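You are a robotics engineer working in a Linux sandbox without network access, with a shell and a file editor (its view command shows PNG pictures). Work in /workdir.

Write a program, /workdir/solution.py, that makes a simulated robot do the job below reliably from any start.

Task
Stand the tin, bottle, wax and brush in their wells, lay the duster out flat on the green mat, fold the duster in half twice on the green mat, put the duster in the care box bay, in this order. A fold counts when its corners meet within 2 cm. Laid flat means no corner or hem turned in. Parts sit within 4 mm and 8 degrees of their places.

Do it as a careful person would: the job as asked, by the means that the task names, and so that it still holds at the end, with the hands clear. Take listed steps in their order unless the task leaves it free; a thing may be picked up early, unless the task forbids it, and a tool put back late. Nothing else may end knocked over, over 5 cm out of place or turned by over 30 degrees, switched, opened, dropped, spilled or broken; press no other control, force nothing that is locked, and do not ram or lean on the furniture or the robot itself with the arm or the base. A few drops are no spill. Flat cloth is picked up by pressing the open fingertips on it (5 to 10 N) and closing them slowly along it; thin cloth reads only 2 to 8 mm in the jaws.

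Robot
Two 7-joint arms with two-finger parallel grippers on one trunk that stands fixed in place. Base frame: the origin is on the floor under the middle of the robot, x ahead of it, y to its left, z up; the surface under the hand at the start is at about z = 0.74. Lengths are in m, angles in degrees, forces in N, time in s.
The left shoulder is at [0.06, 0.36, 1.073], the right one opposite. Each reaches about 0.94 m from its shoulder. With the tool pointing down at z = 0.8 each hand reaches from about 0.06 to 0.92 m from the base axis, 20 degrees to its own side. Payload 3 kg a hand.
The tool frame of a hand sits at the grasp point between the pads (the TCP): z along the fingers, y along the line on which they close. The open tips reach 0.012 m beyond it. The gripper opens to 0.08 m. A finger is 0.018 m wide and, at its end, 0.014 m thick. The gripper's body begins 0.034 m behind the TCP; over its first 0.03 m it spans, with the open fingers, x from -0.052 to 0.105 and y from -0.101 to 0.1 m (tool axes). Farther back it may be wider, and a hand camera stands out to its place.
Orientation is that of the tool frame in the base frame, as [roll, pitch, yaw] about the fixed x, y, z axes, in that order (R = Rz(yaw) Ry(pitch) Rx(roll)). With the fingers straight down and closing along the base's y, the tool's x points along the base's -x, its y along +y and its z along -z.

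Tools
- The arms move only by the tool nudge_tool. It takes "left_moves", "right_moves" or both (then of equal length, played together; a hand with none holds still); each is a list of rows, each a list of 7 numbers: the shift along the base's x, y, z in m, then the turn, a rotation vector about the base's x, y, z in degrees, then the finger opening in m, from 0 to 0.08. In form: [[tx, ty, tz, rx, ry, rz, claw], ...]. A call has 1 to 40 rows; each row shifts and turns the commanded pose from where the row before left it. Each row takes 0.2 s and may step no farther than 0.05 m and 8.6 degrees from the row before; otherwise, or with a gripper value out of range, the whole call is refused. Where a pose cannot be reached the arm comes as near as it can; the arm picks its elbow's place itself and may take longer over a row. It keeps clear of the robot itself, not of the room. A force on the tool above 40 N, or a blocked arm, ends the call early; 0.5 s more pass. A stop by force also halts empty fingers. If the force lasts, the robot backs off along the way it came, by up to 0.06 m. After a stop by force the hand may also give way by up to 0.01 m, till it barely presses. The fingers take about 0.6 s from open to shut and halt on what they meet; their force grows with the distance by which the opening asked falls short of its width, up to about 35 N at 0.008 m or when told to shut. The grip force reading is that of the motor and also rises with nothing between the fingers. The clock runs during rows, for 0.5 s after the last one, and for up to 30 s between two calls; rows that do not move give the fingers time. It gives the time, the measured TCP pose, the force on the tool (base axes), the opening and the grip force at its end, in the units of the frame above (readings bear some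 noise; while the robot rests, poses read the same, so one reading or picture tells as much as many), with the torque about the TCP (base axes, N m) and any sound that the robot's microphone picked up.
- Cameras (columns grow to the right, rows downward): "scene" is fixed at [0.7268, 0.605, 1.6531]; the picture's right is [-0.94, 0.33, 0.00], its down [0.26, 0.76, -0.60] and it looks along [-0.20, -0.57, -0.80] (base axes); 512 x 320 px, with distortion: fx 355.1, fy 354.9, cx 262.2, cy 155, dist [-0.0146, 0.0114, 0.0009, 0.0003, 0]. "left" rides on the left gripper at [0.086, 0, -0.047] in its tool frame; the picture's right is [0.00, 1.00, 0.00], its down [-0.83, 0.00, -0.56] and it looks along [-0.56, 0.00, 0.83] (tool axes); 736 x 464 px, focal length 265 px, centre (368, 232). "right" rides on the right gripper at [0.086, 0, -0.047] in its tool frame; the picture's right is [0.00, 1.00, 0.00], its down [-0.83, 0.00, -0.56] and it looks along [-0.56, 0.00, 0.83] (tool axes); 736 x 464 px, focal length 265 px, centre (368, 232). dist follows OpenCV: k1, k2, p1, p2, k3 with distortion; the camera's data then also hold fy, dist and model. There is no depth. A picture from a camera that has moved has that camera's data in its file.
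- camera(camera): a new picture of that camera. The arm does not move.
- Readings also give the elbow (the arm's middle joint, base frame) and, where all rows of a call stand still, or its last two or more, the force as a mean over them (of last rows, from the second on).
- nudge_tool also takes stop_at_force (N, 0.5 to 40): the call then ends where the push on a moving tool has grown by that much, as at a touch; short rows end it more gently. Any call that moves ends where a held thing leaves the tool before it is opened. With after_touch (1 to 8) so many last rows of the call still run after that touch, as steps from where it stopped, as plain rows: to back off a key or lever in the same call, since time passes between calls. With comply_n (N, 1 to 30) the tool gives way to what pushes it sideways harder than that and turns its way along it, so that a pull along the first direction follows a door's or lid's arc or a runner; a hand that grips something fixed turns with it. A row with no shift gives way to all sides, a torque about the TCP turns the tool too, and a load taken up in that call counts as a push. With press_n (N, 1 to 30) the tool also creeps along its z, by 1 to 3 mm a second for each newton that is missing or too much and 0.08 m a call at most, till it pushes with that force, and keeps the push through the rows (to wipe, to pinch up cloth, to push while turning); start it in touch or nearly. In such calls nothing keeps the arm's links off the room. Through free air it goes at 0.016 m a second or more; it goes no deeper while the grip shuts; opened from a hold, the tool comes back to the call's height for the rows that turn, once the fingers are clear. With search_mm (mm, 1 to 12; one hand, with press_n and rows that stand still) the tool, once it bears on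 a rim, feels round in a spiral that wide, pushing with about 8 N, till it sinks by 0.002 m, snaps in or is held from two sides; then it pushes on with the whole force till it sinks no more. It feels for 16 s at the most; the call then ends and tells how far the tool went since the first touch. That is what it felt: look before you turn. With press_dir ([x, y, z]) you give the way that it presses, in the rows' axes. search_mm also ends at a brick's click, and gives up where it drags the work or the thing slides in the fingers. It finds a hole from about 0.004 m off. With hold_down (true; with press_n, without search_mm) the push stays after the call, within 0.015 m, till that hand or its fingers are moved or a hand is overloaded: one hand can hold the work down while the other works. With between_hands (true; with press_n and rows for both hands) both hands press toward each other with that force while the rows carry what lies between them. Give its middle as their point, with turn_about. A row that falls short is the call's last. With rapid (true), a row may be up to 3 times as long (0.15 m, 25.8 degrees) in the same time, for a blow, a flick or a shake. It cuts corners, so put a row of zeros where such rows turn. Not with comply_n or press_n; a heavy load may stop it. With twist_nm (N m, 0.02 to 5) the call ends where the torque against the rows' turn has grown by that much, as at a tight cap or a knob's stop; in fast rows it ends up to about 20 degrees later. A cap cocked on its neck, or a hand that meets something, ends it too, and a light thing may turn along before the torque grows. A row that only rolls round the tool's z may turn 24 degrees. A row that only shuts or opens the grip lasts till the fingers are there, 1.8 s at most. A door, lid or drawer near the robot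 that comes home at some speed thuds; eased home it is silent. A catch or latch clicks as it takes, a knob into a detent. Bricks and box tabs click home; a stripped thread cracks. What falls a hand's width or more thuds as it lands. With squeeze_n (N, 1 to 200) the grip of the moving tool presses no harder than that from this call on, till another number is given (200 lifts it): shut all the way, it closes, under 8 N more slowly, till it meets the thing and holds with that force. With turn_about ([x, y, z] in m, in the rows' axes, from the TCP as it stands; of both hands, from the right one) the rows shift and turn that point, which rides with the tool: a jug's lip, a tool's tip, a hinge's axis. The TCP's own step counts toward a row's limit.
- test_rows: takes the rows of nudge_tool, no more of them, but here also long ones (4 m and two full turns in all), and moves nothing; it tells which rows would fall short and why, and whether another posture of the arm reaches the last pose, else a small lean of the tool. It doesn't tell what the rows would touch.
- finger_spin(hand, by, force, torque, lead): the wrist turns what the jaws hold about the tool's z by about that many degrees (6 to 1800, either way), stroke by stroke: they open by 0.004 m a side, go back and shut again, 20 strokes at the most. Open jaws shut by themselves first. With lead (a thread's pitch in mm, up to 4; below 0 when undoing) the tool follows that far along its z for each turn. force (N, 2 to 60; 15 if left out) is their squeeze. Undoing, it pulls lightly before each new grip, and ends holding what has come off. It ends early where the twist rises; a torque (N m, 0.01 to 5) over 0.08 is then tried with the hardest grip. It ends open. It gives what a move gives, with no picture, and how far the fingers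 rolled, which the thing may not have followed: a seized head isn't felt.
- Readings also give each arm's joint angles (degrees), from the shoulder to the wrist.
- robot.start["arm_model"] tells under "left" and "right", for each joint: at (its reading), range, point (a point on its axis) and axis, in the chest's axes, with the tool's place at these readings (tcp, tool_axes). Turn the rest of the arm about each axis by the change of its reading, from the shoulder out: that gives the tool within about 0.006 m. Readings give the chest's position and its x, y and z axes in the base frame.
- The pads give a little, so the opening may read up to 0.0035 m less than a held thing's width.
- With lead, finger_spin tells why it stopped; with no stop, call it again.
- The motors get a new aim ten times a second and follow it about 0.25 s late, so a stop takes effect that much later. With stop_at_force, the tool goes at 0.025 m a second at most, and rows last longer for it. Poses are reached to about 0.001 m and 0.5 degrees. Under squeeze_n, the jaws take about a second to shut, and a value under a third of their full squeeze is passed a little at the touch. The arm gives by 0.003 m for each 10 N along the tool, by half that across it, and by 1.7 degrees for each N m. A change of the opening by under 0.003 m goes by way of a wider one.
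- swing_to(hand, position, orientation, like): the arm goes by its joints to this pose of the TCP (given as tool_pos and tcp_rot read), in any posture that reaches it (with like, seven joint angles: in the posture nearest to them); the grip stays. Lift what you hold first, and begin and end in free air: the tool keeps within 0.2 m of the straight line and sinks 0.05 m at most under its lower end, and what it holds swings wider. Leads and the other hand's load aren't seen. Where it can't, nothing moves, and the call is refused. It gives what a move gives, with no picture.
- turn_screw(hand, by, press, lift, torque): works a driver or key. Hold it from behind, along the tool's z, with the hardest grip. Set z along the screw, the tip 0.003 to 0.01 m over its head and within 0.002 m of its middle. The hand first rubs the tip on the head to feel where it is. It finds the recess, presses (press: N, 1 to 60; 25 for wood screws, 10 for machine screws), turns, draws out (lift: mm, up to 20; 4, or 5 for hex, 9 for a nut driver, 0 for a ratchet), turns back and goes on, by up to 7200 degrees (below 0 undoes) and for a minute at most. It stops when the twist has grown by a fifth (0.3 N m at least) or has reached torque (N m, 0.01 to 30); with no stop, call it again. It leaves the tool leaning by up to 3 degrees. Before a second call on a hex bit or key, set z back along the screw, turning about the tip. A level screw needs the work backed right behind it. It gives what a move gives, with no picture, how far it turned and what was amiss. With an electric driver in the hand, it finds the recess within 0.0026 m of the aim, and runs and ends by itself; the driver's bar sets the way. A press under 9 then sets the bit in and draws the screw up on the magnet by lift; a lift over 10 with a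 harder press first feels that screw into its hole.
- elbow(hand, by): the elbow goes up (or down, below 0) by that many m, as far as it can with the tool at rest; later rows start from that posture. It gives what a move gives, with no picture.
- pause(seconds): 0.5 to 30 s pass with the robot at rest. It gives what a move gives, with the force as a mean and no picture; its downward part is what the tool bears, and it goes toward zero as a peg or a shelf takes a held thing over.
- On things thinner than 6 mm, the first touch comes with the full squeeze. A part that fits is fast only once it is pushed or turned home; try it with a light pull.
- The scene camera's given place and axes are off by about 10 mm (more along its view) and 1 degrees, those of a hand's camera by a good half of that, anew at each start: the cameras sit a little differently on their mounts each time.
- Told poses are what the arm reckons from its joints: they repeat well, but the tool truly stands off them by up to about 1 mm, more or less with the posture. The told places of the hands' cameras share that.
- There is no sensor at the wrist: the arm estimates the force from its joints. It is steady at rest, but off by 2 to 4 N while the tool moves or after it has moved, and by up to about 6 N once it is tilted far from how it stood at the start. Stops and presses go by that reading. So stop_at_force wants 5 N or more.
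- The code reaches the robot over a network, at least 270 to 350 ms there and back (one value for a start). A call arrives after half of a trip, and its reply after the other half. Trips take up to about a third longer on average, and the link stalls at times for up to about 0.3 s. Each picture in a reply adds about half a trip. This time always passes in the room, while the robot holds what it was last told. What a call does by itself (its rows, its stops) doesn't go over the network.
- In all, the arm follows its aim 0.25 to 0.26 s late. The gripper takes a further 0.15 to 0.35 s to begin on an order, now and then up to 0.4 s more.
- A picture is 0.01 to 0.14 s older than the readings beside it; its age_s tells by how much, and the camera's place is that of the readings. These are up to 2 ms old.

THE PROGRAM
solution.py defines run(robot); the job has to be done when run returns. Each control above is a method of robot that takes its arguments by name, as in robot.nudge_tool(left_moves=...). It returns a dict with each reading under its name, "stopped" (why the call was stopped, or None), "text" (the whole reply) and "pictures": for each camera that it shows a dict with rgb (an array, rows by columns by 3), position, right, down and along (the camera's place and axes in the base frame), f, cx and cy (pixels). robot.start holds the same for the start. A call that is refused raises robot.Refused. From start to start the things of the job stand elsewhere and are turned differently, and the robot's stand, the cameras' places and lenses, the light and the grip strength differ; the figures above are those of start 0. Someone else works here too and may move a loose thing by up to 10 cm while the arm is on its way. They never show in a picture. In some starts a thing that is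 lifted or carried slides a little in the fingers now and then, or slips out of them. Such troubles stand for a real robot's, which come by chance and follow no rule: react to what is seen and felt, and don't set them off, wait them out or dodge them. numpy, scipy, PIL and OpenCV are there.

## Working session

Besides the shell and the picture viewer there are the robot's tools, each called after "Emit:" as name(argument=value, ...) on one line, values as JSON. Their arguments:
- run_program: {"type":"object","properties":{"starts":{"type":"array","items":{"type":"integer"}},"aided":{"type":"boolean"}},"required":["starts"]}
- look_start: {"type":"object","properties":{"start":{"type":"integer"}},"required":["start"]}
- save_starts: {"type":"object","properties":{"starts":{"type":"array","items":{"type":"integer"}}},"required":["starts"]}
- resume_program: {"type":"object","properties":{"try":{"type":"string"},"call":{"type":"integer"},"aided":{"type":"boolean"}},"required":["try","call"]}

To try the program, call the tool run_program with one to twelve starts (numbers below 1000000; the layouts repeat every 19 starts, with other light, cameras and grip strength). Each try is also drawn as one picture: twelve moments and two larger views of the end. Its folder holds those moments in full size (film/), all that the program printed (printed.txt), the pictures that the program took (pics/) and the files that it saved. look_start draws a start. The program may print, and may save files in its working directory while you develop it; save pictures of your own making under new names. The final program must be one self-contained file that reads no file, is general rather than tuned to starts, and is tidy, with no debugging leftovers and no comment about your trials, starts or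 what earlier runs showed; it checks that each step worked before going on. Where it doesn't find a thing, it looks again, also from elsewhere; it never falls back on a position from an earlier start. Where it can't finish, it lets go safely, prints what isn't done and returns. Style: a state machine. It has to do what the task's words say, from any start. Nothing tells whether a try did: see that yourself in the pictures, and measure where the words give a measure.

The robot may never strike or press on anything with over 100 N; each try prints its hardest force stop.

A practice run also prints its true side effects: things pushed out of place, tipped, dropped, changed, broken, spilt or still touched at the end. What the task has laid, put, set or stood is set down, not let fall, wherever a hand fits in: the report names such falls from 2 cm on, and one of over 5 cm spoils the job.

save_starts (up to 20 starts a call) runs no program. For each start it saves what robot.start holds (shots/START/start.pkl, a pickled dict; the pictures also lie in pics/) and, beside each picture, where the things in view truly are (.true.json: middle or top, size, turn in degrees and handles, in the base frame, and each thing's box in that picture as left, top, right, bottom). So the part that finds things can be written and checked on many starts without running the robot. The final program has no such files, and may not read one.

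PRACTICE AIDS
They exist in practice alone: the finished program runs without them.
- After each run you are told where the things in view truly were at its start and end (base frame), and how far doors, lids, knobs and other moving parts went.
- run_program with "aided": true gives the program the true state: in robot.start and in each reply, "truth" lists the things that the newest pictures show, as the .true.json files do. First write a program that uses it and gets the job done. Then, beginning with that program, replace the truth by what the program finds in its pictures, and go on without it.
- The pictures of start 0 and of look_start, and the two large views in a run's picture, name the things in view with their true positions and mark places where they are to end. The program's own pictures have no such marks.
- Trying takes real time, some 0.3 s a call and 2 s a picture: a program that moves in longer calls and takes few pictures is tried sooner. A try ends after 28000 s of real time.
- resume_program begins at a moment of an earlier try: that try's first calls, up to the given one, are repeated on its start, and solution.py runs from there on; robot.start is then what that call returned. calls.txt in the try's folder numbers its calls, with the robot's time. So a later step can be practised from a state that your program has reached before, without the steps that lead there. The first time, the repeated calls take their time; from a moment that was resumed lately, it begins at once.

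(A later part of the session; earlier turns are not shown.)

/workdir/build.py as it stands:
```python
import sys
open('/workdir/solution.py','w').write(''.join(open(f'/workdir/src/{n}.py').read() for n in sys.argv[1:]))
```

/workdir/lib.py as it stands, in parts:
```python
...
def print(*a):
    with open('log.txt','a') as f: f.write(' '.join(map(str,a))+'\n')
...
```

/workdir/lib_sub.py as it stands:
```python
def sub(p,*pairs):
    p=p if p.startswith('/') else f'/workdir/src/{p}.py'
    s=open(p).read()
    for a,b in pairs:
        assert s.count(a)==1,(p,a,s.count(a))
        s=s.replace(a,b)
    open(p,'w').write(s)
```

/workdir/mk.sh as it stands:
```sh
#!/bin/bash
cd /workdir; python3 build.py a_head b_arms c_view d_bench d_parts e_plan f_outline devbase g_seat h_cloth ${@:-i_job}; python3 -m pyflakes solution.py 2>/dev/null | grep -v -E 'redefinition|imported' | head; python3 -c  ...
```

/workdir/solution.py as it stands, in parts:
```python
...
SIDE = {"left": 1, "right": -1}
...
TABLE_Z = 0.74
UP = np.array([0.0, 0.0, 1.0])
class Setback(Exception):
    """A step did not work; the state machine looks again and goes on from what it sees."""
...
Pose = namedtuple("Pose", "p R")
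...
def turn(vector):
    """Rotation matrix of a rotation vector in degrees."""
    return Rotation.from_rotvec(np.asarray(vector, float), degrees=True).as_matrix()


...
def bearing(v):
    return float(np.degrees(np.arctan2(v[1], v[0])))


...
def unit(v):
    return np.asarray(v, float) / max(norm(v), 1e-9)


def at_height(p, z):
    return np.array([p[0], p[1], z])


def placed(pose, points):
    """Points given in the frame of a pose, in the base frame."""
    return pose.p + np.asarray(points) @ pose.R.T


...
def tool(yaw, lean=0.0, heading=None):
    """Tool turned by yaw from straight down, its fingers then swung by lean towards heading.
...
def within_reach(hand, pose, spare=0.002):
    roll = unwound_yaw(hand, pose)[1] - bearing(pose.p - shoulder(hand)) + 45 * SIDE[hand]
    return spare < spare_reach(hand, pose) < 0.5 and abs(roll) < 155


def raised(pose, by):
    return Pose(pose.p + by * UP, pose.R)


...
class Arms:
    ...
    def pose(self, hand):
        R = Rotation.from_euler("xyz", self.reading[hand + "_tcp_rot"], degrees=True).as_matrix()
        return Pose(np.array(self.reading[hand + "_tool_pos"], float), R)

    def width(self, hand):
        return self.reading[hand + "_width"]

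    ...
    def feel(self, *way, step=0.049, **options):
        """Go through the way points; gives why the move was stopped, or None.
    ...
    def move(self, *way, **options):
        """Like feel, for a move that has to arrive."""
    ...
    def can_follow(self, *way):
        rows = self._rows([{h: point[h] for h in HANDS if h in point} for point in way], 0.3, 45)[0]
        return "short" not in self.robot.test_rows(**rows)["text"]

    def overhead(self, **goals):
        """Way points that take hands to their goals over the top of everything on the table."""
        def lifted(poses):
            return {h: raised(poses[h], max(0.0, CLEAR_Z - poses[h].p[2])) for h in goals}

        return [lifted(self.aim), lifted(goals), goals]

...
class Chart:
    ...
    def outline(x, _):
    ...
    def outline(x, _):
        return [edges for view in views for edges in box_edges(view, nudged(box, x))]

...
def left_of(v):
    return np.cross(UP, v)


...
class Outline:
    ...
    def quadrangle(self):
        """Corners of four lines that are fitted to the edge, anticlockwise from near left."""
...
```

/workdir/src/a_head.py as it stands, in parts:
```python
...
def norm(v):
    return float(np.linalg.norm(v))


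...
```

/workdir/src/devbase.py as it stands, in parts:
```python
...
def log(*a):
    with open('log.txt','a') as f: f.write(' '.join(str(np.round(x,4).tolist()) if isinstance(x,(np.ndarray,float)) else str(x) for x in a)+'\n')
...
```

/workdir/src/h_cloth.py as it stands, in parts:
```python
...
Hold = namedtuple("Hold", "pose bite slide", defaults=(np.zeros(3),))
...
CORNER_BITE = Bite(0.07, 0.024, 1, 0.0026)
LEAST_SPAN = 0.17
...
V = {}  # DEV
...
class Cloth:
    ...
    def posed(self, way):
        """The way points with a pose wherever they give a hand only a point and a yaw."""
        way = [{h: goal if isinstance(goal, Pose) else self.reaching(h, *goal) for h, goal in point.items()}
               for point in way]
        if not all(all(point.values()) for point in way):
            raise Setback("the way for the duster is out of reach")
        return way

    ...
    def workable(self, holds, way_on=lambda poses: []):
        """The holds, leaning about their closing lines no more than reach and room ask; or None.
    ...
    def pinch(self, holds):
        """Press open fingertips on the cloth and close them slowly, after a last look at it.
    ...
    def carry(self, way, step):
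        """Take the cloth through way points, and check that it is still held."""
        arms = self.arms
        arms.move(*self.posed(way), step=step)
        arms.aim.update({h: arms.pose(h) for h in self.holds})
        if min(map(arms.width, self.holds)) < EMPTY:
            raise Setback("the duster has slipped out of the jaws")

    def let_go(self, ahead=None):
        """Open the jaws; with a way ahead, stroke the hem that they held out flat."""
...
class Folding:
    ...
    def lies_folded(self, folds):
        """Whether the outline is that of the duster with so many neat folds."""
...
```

```bash
cd /workdir; cat > st.py <<'E'
# stow analysis: corner spread (3D / xy) through the stages after fold 2
import sys,glob,re,numpy as np
for d in sorted(sum((glob.glob('runs/'+g) for g in sys.argv[1].split(',')),[]),key=lambda d:(d[:8],int(d.split('start')[1]))):
    L=open(d+'/log.txt').read().split('\n'); out=''; on=False; last=None
    def sp(x):
        c=np.array(eval(re.search(r'\[\[.*\]\]',x)[0]))*1e3; D=c[:,None]-c
        return '%d/%d'%(np.linalg.norm(D,axis=2).max(),np.linalg.norm(D[...,:2],axis=2).max())
    for l in L:
        if 'TRUE' in l: last=l
        if l.startswith('ACT fold2'): on=True; out+='\n   '+re.search(r'pairs.*',last)[0] if 'pairs' in last else '\n   ?'; out+=' '+l[4:]
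        elif l.startswith('ACT') and on:
            if l.split()[1] in ('stow','crimp'): out+=' | '+l[4:]
            else: on=False
        elif on and l.startswith('pinched'): out+=' w'+re.sub(r'(\.\d)\d+',r'\1',l.split('[')[1].split(']')[0])
        elif on and l.startswith('SETB'): out+=' SETB'
        elif on and l.startswith('sides 2'): out+=' => '+sp(last)
    if out: print(d[5:],L[0][8:] if len(sys.argv)>2 else '',out)
E
python3 st.py '044_*,042_*'; python3 f2.py '044_*' | cut -c1-200
```

```text
042_start3  
   pairs [ 6. 31.] fold2 w4.8 => 37/22 | stow w3.9 => 39/30
042_start6  
   pairs [14. 33.] fold2 w3.1 => 41/34 | stow w7.1 => 40/34
042_start7  
   pairs [ 8. 20.] fold2 w3.5 => 19/17 | stow w5.5 => 26/24
042_start8  
   pairs [15. 24.] fold2 w2.3 SETB
   pairs [21. 23.] fold2 w2.9 SETB
   pairs [23. 32.] fold2 w2.9 => 206/205
042_start14  
   pairs [6. 6.] fold2 w5.8 => 17/9 | stow w7.1 => 39/36
042_start15  
   pairs [5. 8.] fold2 w3.2 => 45/45 | stow w10.8 => 37/34
044_start38  
   pairs [11. 12.] fold2 w3.7 => 33/28 | stow w3.9 => 36/32
044_start40  
   pairs [5. 7.] fold2 w6.8 => 17/9 | stow w4.5 => 10/6
   pairs [34. 43.] fold2 w5.8 SETB
   pairs [34. 42.] fold2 w9.0 => 43/43 | stow w4.5 => 45/45
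044_start45  
   pairs [ 6. 10.] fold2 w5.6 => 27/20 | stow w4.4 => 27/21
044_start46  
   pairs [7. 9.] fold2 w5.1 => 16/7 | stow w3.2 => 18/13
   pairs [8. 9.] fold2 w2.8 => 31/20 | stow w4.4 => 30/30
044_start47  
   pairs [26. 40.] fold2 w3.5 => 41/36 | stow w5.3 => 44/41
044_start49  
   pairs [5. 7.] fold2 w3.3 => 28/15 | stow w3.7 => 17/15
   pairs [ 8. 15.] fold2 w10.6 => 52/50 | stow w5.1 => 54/53
044_start50  
   pairs [ 5. 13.] fold2 w5.0 => 19/11 | stow w3.1 => 16/12
   pairs [21. 44.] fold2 w3.1 => 40/40 | stow w2.8 => 35/35
044_start38  205 214 216 | 3.7 3.6 3.6 [10.4, 2.0, -1.1, 3.8] 1.0 corner gaps [4, 9, 3, 3]
   before L3,L4 (  0   6 10) (  0   0  1)  pinched ( 26 -15 42) ( 15 -16 10)
   after L1..L4 (  0   0  1) (  0  11  3) (  4  -7  2) ( -3  21 19)  max 33  laid L3,L4 ( 17  10 39) (  6  34 35)
044_start40  188 197 200 | 6.8 6.7 6.4 [-0.1, 4.6, 0.4, 0.6] 1.0 corner gaps [3, 4, 4, 3]
   before L3,L4 ( -2  -4  3) (  0   0  1)  pinched ( 13 -16 26) ( 15  -9  1)
   after L1..L4 (  0   0  2) ( -4  -2  5) ( -5   0  6) ( -5   7 17)  max 17  laid L3,L4 (  6  42 43) (  8  58 25)
044_start40  338 347 349 | 9.0 9.0 9.1 [11.5, 2.4, 1.2, 2.1] 1.0 corner gaps [11, 7, 2, 8]
   before L3,L4 (-39  15 10) (  0   0  8)  pinched (-30  -3 31) ( -2 -25  4)
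   after L1..L4 (  0   0  1) (-17 -30  2) (-20 -23  4) ( 22 -13 12)  max 43  laid L3,L4 (-14  -7 43) ( 18   6 19)
044_start45  168 177 179 | 5.6 5.2 2.4 [2.8, 0.2, -5.3, 3.0] 1.0 corner gaps [4, 0, 0, 3]
   before L3,L4 ( -2   4  5) (  0   0  1)  pinched ( 21  -9 29) ( 31  -8  1)
   after L1..L4 (  0   0  1) ( -3   6  5) ( -1  -6  9) ( 14   8 23)  max 27  laid L3,L4 (  9  61 27) ( 25  90 38)
044_start46  149 158 160 | 5.1 5.1 4.8 [1.8, -0.1, -1.5, 2.1] 1.0 corner gaps [3, 0, 6, 1]
   before L3,L4 ( -5  -3  9) (  0   0  2)  pinched ( 18  -6  9) ( 15  -3  1)
   after L1..L4 (  0   0  1) ( -1  -6  5) ( -3  -6 16) (  2  -1 17)  max 16  laid L3,L4 ( 15  15 48) ( 31  63 17)
044_start46  259 268 270 | 2.8 2.8 2.8 [0.7, -3.1, -0.0, 1.7] 0.9 corner gaps [6, 5, 5, 2]
   before L3,L4 (  1   5 21) (  0   0 15)  pinched ( 39 -18 33) ( 29 -12 19)
   after L1..L4 (  0   0  1) (  3   8  4) ( 20   1 11) ( 11  13 27)  max 31  laid L3,L4 ( 32  17 33) ( 31  41 35)
044_start47  143 152 154 | 3.5 3.5 3.5 [6.9, -7.0, 5.8, 7.4] 1.0 corner gaps [6, 12, 5, 6]
   before L3,L4 (-31 -25  5) (  0   0  1)  pinched (-20 -30  2) ( 11 -31  2)
   after L1..L4 (  0   0  1) ( 16 -27  3) (  3  -4 20) ( 34 -13 20)  max 41  laid L3,L4 (  4  -1 22) ( 31  21 13)
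044_start49  130 140 142 | 3.3 3.3 3.5 [-0.5, 3.7, 3.3, 1.5] 1.0 corner gaps [3, 3, 8, 2]
   before L3,L4 ( -2  -7  2) (  0   0  1)  pinched (  8 -11 14) ( 29  -6  4)
   after L1..L4 (  0   0  1) (  0  -5  3) ( -5   0  8) ( 10   4 27)  max 28  laid L3,L4 ( -1  30 25) ( 42  62 44)
044_start49  300 309 311 | 10.6 10.6 11.0 [-0.3, 2.0, 1.5, 0.7] 1.0 corner gaps [3, 2, 2, 3]
   before L3,L4 (  0  -6 15) (  0   0  1)  pinched (  8 -23 32) ( 14  -6 19)
   after L1..L4 (  0   0 12) ( -5  -1 17) ( 29  37  3) ( -6   7 24)  max 52  laid L3,L4 ( 27  37  5) (  8  44 54)
044_start50  187 196 199 | 5.0 5.0 4.3 [5.5, 3.5, 2.1, 0.3] 1.0 corner gaps [6, 5, 4, 3]
   before L3,L4 ( -4  -9 10) (  0   0  1)  pinched ( 11 -31 35) ( 25  -6  1)
   after L1..L4 (  0   0  1) (  0  -6  2) ( -2   0  3) (  4   5 17)  max 19  laid L3,L4 ( 11  19 35) ( 27  61 22)
044_start50  278 287 289 | 3.1 3.1 2.8 [3.8, 0.4, -9.3, 7.4] 0.9 corner gaps [5, 10, 2, 3]
   before L3,L4 ( 16   5 16) (  0   0  4)  pinched ( 30 -25 44) ( 17  -2  1)
   after L1..L4 (  0   0  1) (  1  36  3) (  8  -4  2) (  2  20 33)  max 40  laid L3,L4 ( 18  18 45) ( 27  79 22)
```

```bash
cd /workdir; cat runs/044_*/log.txt | grep SETB | sed -E 's/row [0-9]+/row N/' | cut -c1-90 | sort | uniq -c; cat runs/044_*/log.txt | grep -c '^ACT'; cat t_clear.py; grep -B3 'fell short' runs/044_*/log.txt | grep -E '#|fell' | cut -c1-190 | head -40
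```

```text
      6 SETBACK no grip is open on the bottle
      9 SETBACK stopped in row N (left hand): the held thing left the tool; the commanded pose is 
      7 SETBACK stopped in row N (right hand): the held thing left the tool; the commanded pose is
      1 SETBACK the bottle has slipped out of the jaws
      1 SETBACK the brush is not squarely in the jaws
      7 SETBACK the fingers did not take up the cloth
      7 SETBACK the left arm fell short
161
from dv import *
import re
use('a_head','b_arms','c_view','d_bench','d_parts','e_plan')
rows=[]
for d in glob.glob('runs/04[24]_*'):
    L=open(d+'/log.txt').read().split('\n')
    for i,l in enumerate(L[:-2]):
        a,b=(re.match(r'#(\d+) t=\S+ r=\S+ (\w+) (\[.*?\]) rot (\[.*?\]).* q (\[.*?\])',x) for x in L[i:i+2])
        if a and b and a[1]==b[1]:
            P={m[2]:Pose(np.array(eval(m[3])),Rotation.from_euler('xyz',eval(m[4]),degrees=True).as_matrix()) for m in (a,b)}
            rows.append((round(cdist(*map(arm_balls,P,P.values())).min(),3),'fell short' in L[i+2],round(norm(P['left'].p-P['right'].p),3),d[5:],a[1],a[5],b[5]))
rows.sort()
for r in rows:
    if r[1]: print(r)
print(np.histogram([r[0] for r in rows if not r[1]],np.arange(0.14,0.25,0.01)))
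runs/044_start38/log.txt-#257 t=756.7 r=1808 left [0.7603, 0.0222, 0.7802] rot [179.7, -0.2, 90.0] F [-1.0, 0.5, -0.3] w 0.0024 q [9, 70, 31, 56, -34, 61, -52]  
runs/044_start38/log.txt-#257 t=756.7 r=1808 right [0.7724, -0.1766, 0.7704] rot [179.7, 0.2, -89.9] F [0.8, 0.9, 1.2] w 0.0027 q [-136, -68, 136, 73, 50, 59, -98]  
runs/044_start38/log.txt:SETBACK the left arm fell short
runs/044_start45/log.txt-#70 t=222.4 r=548 left [0.5849, -0.2293, 0.8992] rot [178.4, 5.3, 134.9] F [0.0, -1.3, 0.1] w 0.002 q [38, 55, 18, 63, -19, 60, 12]  
runs/044_start45/log.txt-#70 t=222.4 r=548 right [0.6372, -0.3894, 0.9232] rot [-179.9, 4.4, -74.4] F [0.8, -0.2, 0.0] w 0.0024 q [-68, 41, 70, 117, -42, 56, -82]  
runs/044_start45/log.txt:SETBACK the left arm fell short
runs/044_start45/log.txt-#237 t=760.0 r=2007 left [0.4706, -0.1395, 1.0226] rot [179.7, -0.1, 93.3] F [-0.6, -0.7, 1.0] w 0.0088 q [-6, 44, 73, 97, -44, 73, -10]  
runs/044_start45/log.txt-#237 t=760.0 r=2007 right [0.4783, -0.3208, 1.0258] rot [179.8, 0.0, -87.0] F [-0.5, 0.0, -1.0] w 0.0024 q [-50, -31, 53, 144, 28, 59, -110]  
runs/044_start45/log.txt:SETBACK the left arm fell short
runs/044_start46/log.txt-#18 t=49.3 r=62 left [0.5388, -0.0966, 0.8402] rot [-179.9, 0.0, 114.8] F [0.8, 1.4, -2.3] w 0.0451 q [33, 37, 12, 101, -10, 43, -15]  
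runs/044_start46/log.txt-#18 t=49.3 r=62 right [0.6019, -0.2486, 0.8313] rot [180.0, 8.8, -53.6] F [0.4, 0.3, 1.5] w 0.0451 q [7, 25, 3, 123, 11, 36, -126]  
runs/044_start46/log.txt:SETBACK the left arm fell short
runs/044_start47/log.txt-#188 t=624.5 r=1581 left [0.5077, -0.1835, 1.0593] rot [179.9, 0.0, 100.4] F [-0.9, -1.7, -1.2] w 0.003 q [28, 32, 30, 79, -16, 73, -20]  
runs/044_start47/log.txt-#188 t=624.5 r=1581 right [0.5348, -0.3741, 1.062] rot [179.9, -0.1, -80.1] F [-0.3, 0.9, 0.9] w 0.0037 q [-57, -19, 52, 133, 17, 61, -115]  
runs/044_start47/log.txt:SETBACK the left arm fell short
runs/044_start49/log.txt-#36 t=123.0 r=265 left [0.5179, -0.1985, 0.7955] rot [179.5, 0.1, 121.8] F [1.0, 0.1, -0.1] w 0.0026 q [35, 54, 21, 82, -23, 49, 4]  
runs/044_start49/log.txt-#36 t=123.0 r=265 right [0.6293, -0.3764, 0.8201] rot [-179.9, 0.0, -58.5] F [0.1, 0.1, -0.6] w 0.0029 q [3, 27, -5, 123, 4, 30, -126]  
runs/044_start49/log.txt:SETBACK the left arm fell short
runs/044_start49/log.txt-#50 t=161.8 r=347 left [0.4979, -0.2142, 0.7964] rot [-179.6, -0.2, 113.7] F [1.1, 0.3, 0.0] w 0.0026 q [33, 55, 26, 81, -27, 50, 0]  
runs/044_start49/log.txt-#50 t=161.8 r=347 right [0.6024, -0.394, 0.8192] rot [179.9, -0.1, -65.8] F [1.8, 0.6, 0.7] w 0.0029 q [0, 24, -3, 128, 3, 28, -120]  
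runs/044_start49/log.txt:SETBACK the left arm fell short
```

```bash
cd /workdir; cat crop.py; python3 crop.py 4 400 044_start49=140,142,309,311 044_start40=197,200 044_start45=177,179 044_start38=214,216 044_start46=158,160
```

```text
# crop.py cols size run:num ... : crops round the duster, enlarged
from dv import *
cols=int(sys.argv[1]); S=int(sys.argv[2]); ims=[]
for a in sys.argv[3:]:
    r,sel=a.split('='); d='runs/'+r
    for n in sel.split(','):
        f=glob.glob(f'{d}/pics/{int(n):03d}_*.png')[0]; im=cv2.imread(f)[:,:,::-1].astype(float)
        b=(im[...,2]>1.15*im[...,1])&(im[...,2]>1.3*im[...,0])&(im[...,2]>50)
        k,lab,st,_=cv2.connectedComponentsWithStats(b.astype(np.uint8)); x,y,w,h,_=st[1+np.argmax(st[1:,4])]
        m=max(w,h)//2+10; cx,cy=x+w//2,y+h//2
        c=cv2.getRectSubPix(im.astype(np.uint8),(int(2*m),int(2*m)),(float(cx),float(cy)))
        c=cv2.resize(c,(S,S),interpolation=cv2.INTER_CUBIC); c=np.clip((c.astype(float)-20)*1.5,0,255).astype(np.uint8)
        cv2.putText(c,f'{r[:3]}/{r[9:]} {n}',(4,14),0,0.45,(255,255,0),1,cv2.LINE_AA); ims.append(c)
sheet(ims,cols)
```

View /workdir/v/m.png

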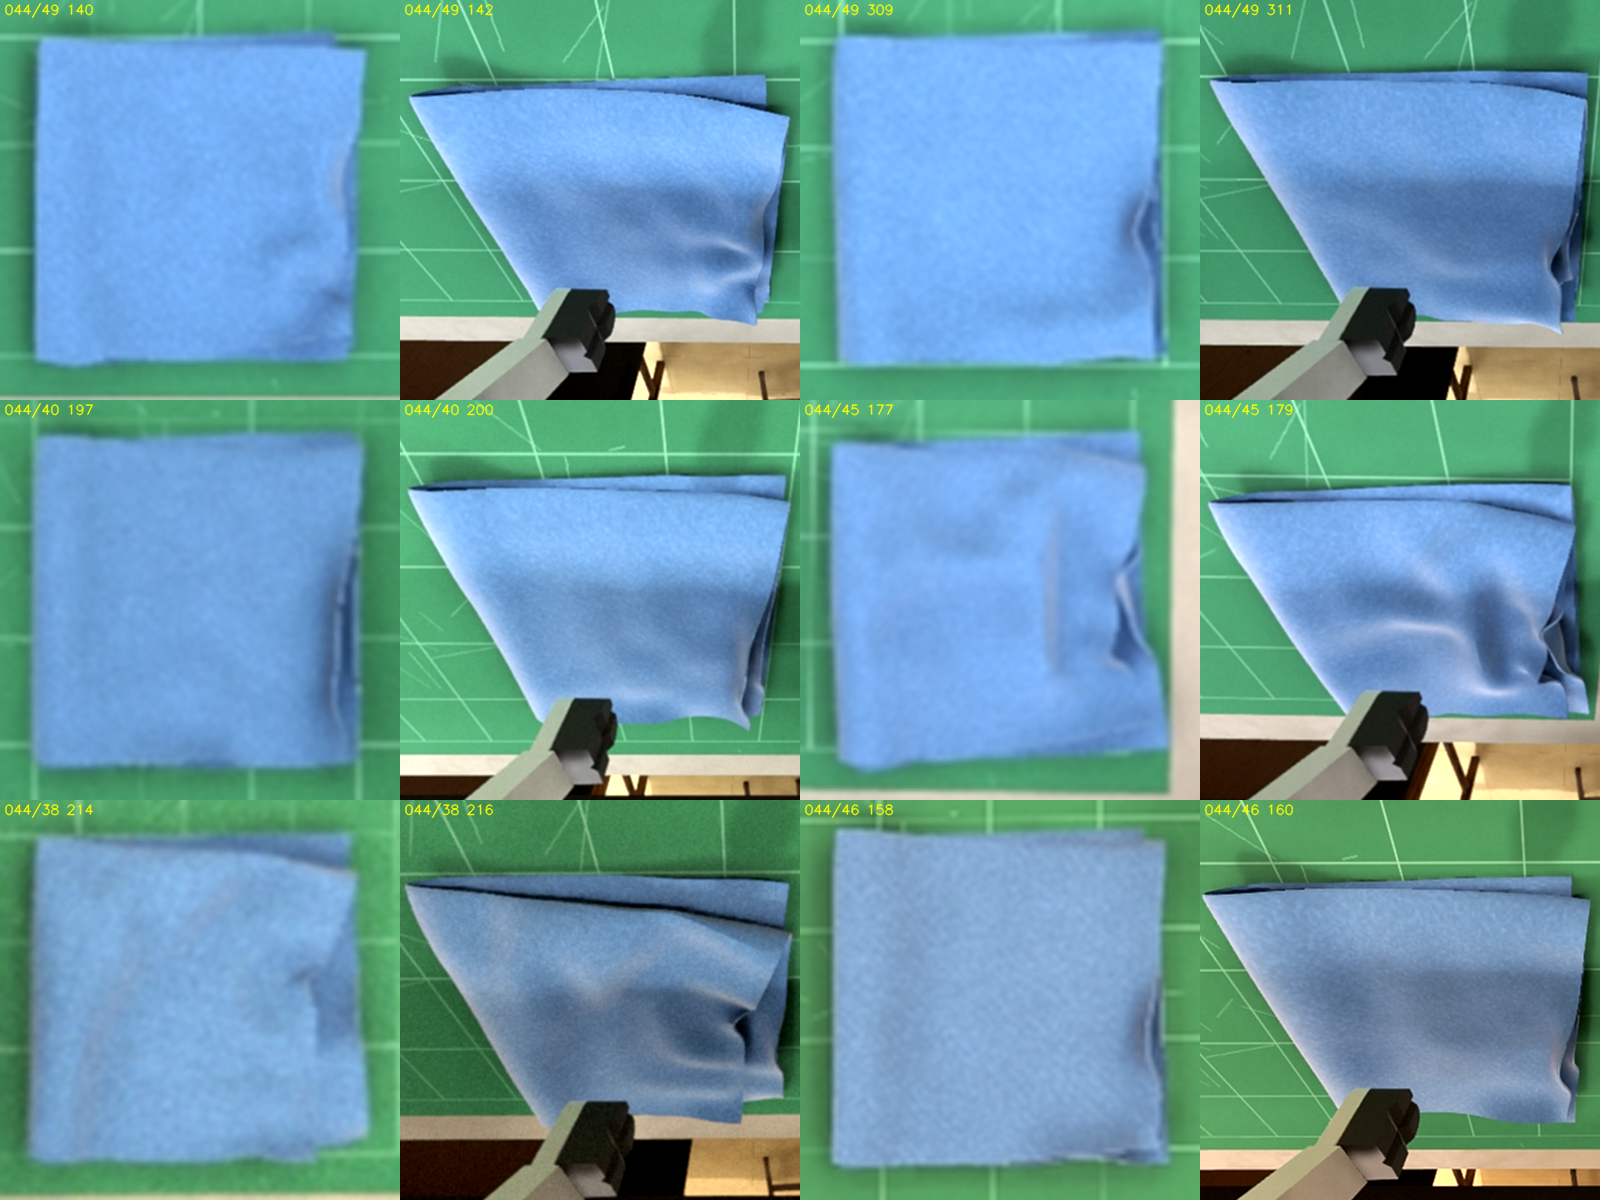

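```bash
cd /workdir; cp src/h_cloth.py src/old_h_cloth7.py; cat lib_sub.py; python3 - <<'E'
from lib_sub import sub
sub('h_cloth',
("LEAST_SPAN = 0.17\n","LEAST_SPAN = 0.17\nTIGHT, ROOMY = 0.18, 0.215\n"),
("def abreast(middle,", '''def elbow_room(poses):
    """How far apart the middle lines of the two arms are."""
    return cdist(*map(arm_balls, poses, poses.values())).min() if len(poses) == 2 else np.inf


def splayed(poses):
    """The poses of two hands, their wrists swung apart as far as the arms need."""
    for _ in range(6):
        if elbow_room(poses) > ROOMY:
            break
        axis = left_of(unit(poses["left"].p - poses["right"].p))
        swung = {h: Pose(pose.p, turn(3 * SIDE[h] * axis) @ pose.R) for h, pose in poses.items()}
        poses = {h: swung[h] if within_reach(h, swung[h], 0.005) else poses[h] for h in poses}
    return poses


def abreast(middle,'''),
('''            raise Setback("the way for the duster is out of reach")
        return way
''','''            raise Setback("the way for the duster is out of reach")
        return [splayed(point) for point in way]
'''),
('''        tests = 0
        for choice in sorted(itertools.product(*choices.values()), key=lambda c: sum(cost for cost, _, _ in c)):
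            poses = {h: low for h, (_, _, low) in zip(holds, choice)}
            if len(holds) == 2:
                if cdist(*map(arm_balls, poses, poses.values())).min() < LEAST_SPAN - 0.005 or tests == 3:
                    continue
                tests += 1
                if not self.arms.can_follow(*self.arms.overhead(**poses), *self.posed(way_on(poses))):
                    continue
            return {h: hold for h, (_, hold, _) in zip(holds, choice)}
''','''        ranked = []
        for choice in itertools.product(*choices.values()):
            leans, chosen, poses = (dict(zip(holds, column)) for column in zip(*choice))
            if elbow_room(poses) > TIGHT:
                ranked.append((sum(leans.values()) + 8000 * max(0, ROOMY - elbow_room(poses)), chosen, poses))
        for _, chosen, poses in sorted(ranked, key=lambda entry: entry[0])[:3]:
            if len(holds) == 1 or self.arms.can_follow(*self.arms.overhead(**poses), *self.posed(way_on(poses))):
                return chosen
'''),
('''        if hands:
            start = {h: raised(self.arms.aim[h], settle) for h in hands}
            count = int(min(self.holds[h].bite.jaw for h in hands) / 0.004)
            self.arms.move({**start, "rows": 3}, *[
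                {**{h: placed(start[h], (0.0003 * (k % 2), 0, 0)) + k / count * self.holds[h].slide for h in hands},
                 **{h + "_jaw": (1 - k / count) * self.holds[h].bite.jaw for h in hands}}
                for k in range(1, count + 1)], {**dict.fromkeys(hands), "rows": 4}, **options)
''','''        arms, holds = self.arms, self.holds
        for _ in range(3 if hands else 0):
            start = {h: raised(arms.aim[h], settle) for h in hands}
            jaw = {h: min(arms.width(h), holds[h].bite.jaw) for h in hands}
            count = max(1, int(min(jaw.values()) / 0.0039))
            stopped = arms.feel({**start, **{h + "_jaw": jaw[h] for h in hands}, "rows": 3}, *[
                {**{h: placed(start[h], (0.0003 * (k % 2), 0, 0)) + k / count * jaw[h] * holds[h].slide for h in hands},
                 **{h + "_jaw": (1 - k / count) * jaw[h] for h in hands}}
                for k in range(1, count + 1)], {**dict.fromkeys(hands), "rows": 4}, **options)
            if not stopped:
                return
            if "left the tool" not in stopped:
                raise Setback(stopped)
            settle = 0
'''),
("bite, -bite.anchor * bite.jaw / 2 * outward)","bite, -bite.anchor / 2 * outward)"),
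('''            R = tool(bearing(across) + 90, lean, bearing(-across))
''','''            R = turn(swing * V.get('lead', 0) * -UP) @ turn(swing * V.get('roll', 0) * across) @ tool(bearing(across) + 90, lean, bearing(-across))
'''),
("def tips_at(p, height, lean):","def tips_at(p, height, lean, swing=0):"),
("np.interp(s, (0, 0.15, 0.5), (0, 5, 25)))","np.interp(s, (0, 0.15, 0.5), (0, 5, 25)),\n                             np.interp(s, (0, 0.3, 0.75, 1), (0, 1, 1, 0)))"),
('''    def corner_height(self):''','''    def crimp(self):
        """Pinch the four loose corners together, so that they nest."""
        cloth = self.cloth
        _, loose, _, closed = cloth.outline.quadrangle()
        inward, bite = unit(closed - loose), V.get('crimp', CORNER_BITE)
        holds = cloth.workable({"right": Hold(Pose(loose + bite.inset * inward, tool(bearing(inward))), bite)})
        if holds:
            cloth.pinch(holds)
            cloth.carry([{"right": holds["right"].pose._replace(p=at_height(self.arms.aim["right"].p, TABLE_Z + 0.017))}], 0.01)
            cloth.let_go()

    def corner_height(self):'''),
)
sub('i_job',
("            folding.corner_height()  # DEV\n            return self.stow_duster","            if not self.crimped and V.get('docrimp', 1) and folding.lies_folded(2):\n                return self.crimp_corners\n            return self.stow_duster"),
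("        self.folding.corner_height()  # DEV\n",""),
("        self.folds = 2\n        return self.judge_duster\n","""        self.folds, self.crimped = 2, False
        return self.judge_duster

    def crimp_corners(self):
        log('ACT crimp')  # DEV
        self.crimped = True
        self.folding.crimp()
        return self.judge_duster
"""),
("self.folds, self.stowed = 0, False","self.folds, self.crimped, self.stowed = 0, False, False"),
)
E
./mk.sh; python3 - <<'E'
import sys; sys.path.insert(0,'/workdir')
from solution import *
P={'left':Pose(np.array([.5,-.1,.9]),tool(-90)),'right':Pose(np.array([.5,-.27,.9]),tool(90))}
print(elbow_room(P)); Q=splayed(P); print(elbow_room(Q),[Q[h].R[:,2] for h in Q])
across=np.array([0,-1.,0]); print(turn(20*across)@np.array([1,0,0]), turn(20*-UP)@np.array([1,0,0]))
E
grep -n -B4 'ACT fold2' runs/044_start{49,45,46}/log.txt | grep -E '#|ACT' | cut -c1-100
```

```text
def sub(p,*pairs):
    p=p if p.startswith('/') else f'/workdir/src/{p}.py'
    s=open(p).read()
    for a,b in pairs:
        assert s.count(a)==1,(p,a,s.count(a))
        s=s.replace(a,b)
    open(p,'w').write(s)
0.17
0.21693033951206928 [array([ 0.        , -0.15643447, -0.98768834]), array([ 0.        ,  0.15643447, -0.98768834])]
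[0.93969262 0.         0.34202014] [ 0.93969262 -0.34202014  0.        ]
runs/044_start49/log.txt-229-#99 pic 128_right.png
runs/044_start49/log.txt:233:ACT fold2
runs/044_start49/log.txt-575-#253 pic 298_right.png
runs/044_start49/log.txt:579:ACT fold2
runs/044_start45/log.txt-287-#130 pic 166_right.png
runs/044_start45/log.txt:291:ACT fold2
runs/044_start46/log.txt-259-#114 pic 146_right.png
runs/044_start46/log.txt:263:ACT fold2
runs/044_start46/log.txt-483-#214 pic 257_right.png
runs/044_start46/log.txt:487:ACT fold2
```

```bash
cd /workdir; cat > variants.txt <<'E'
{'all':dict(skip=1,layings=9,setbacks=5,cycles=1,real=900,once=1), **{k:dict(s=0.33) for k in (27,30,34)}, **{k:dict(s=0.2,roll=20,lead=15) for k in (65,68,36)}, **{k:dict(s=0.2) for k in (84,53,64)}, **{k:dict(s=0.14,roll=25,lead=25) for k in (103,55,66)}}
E
```

```text
(no output)
```

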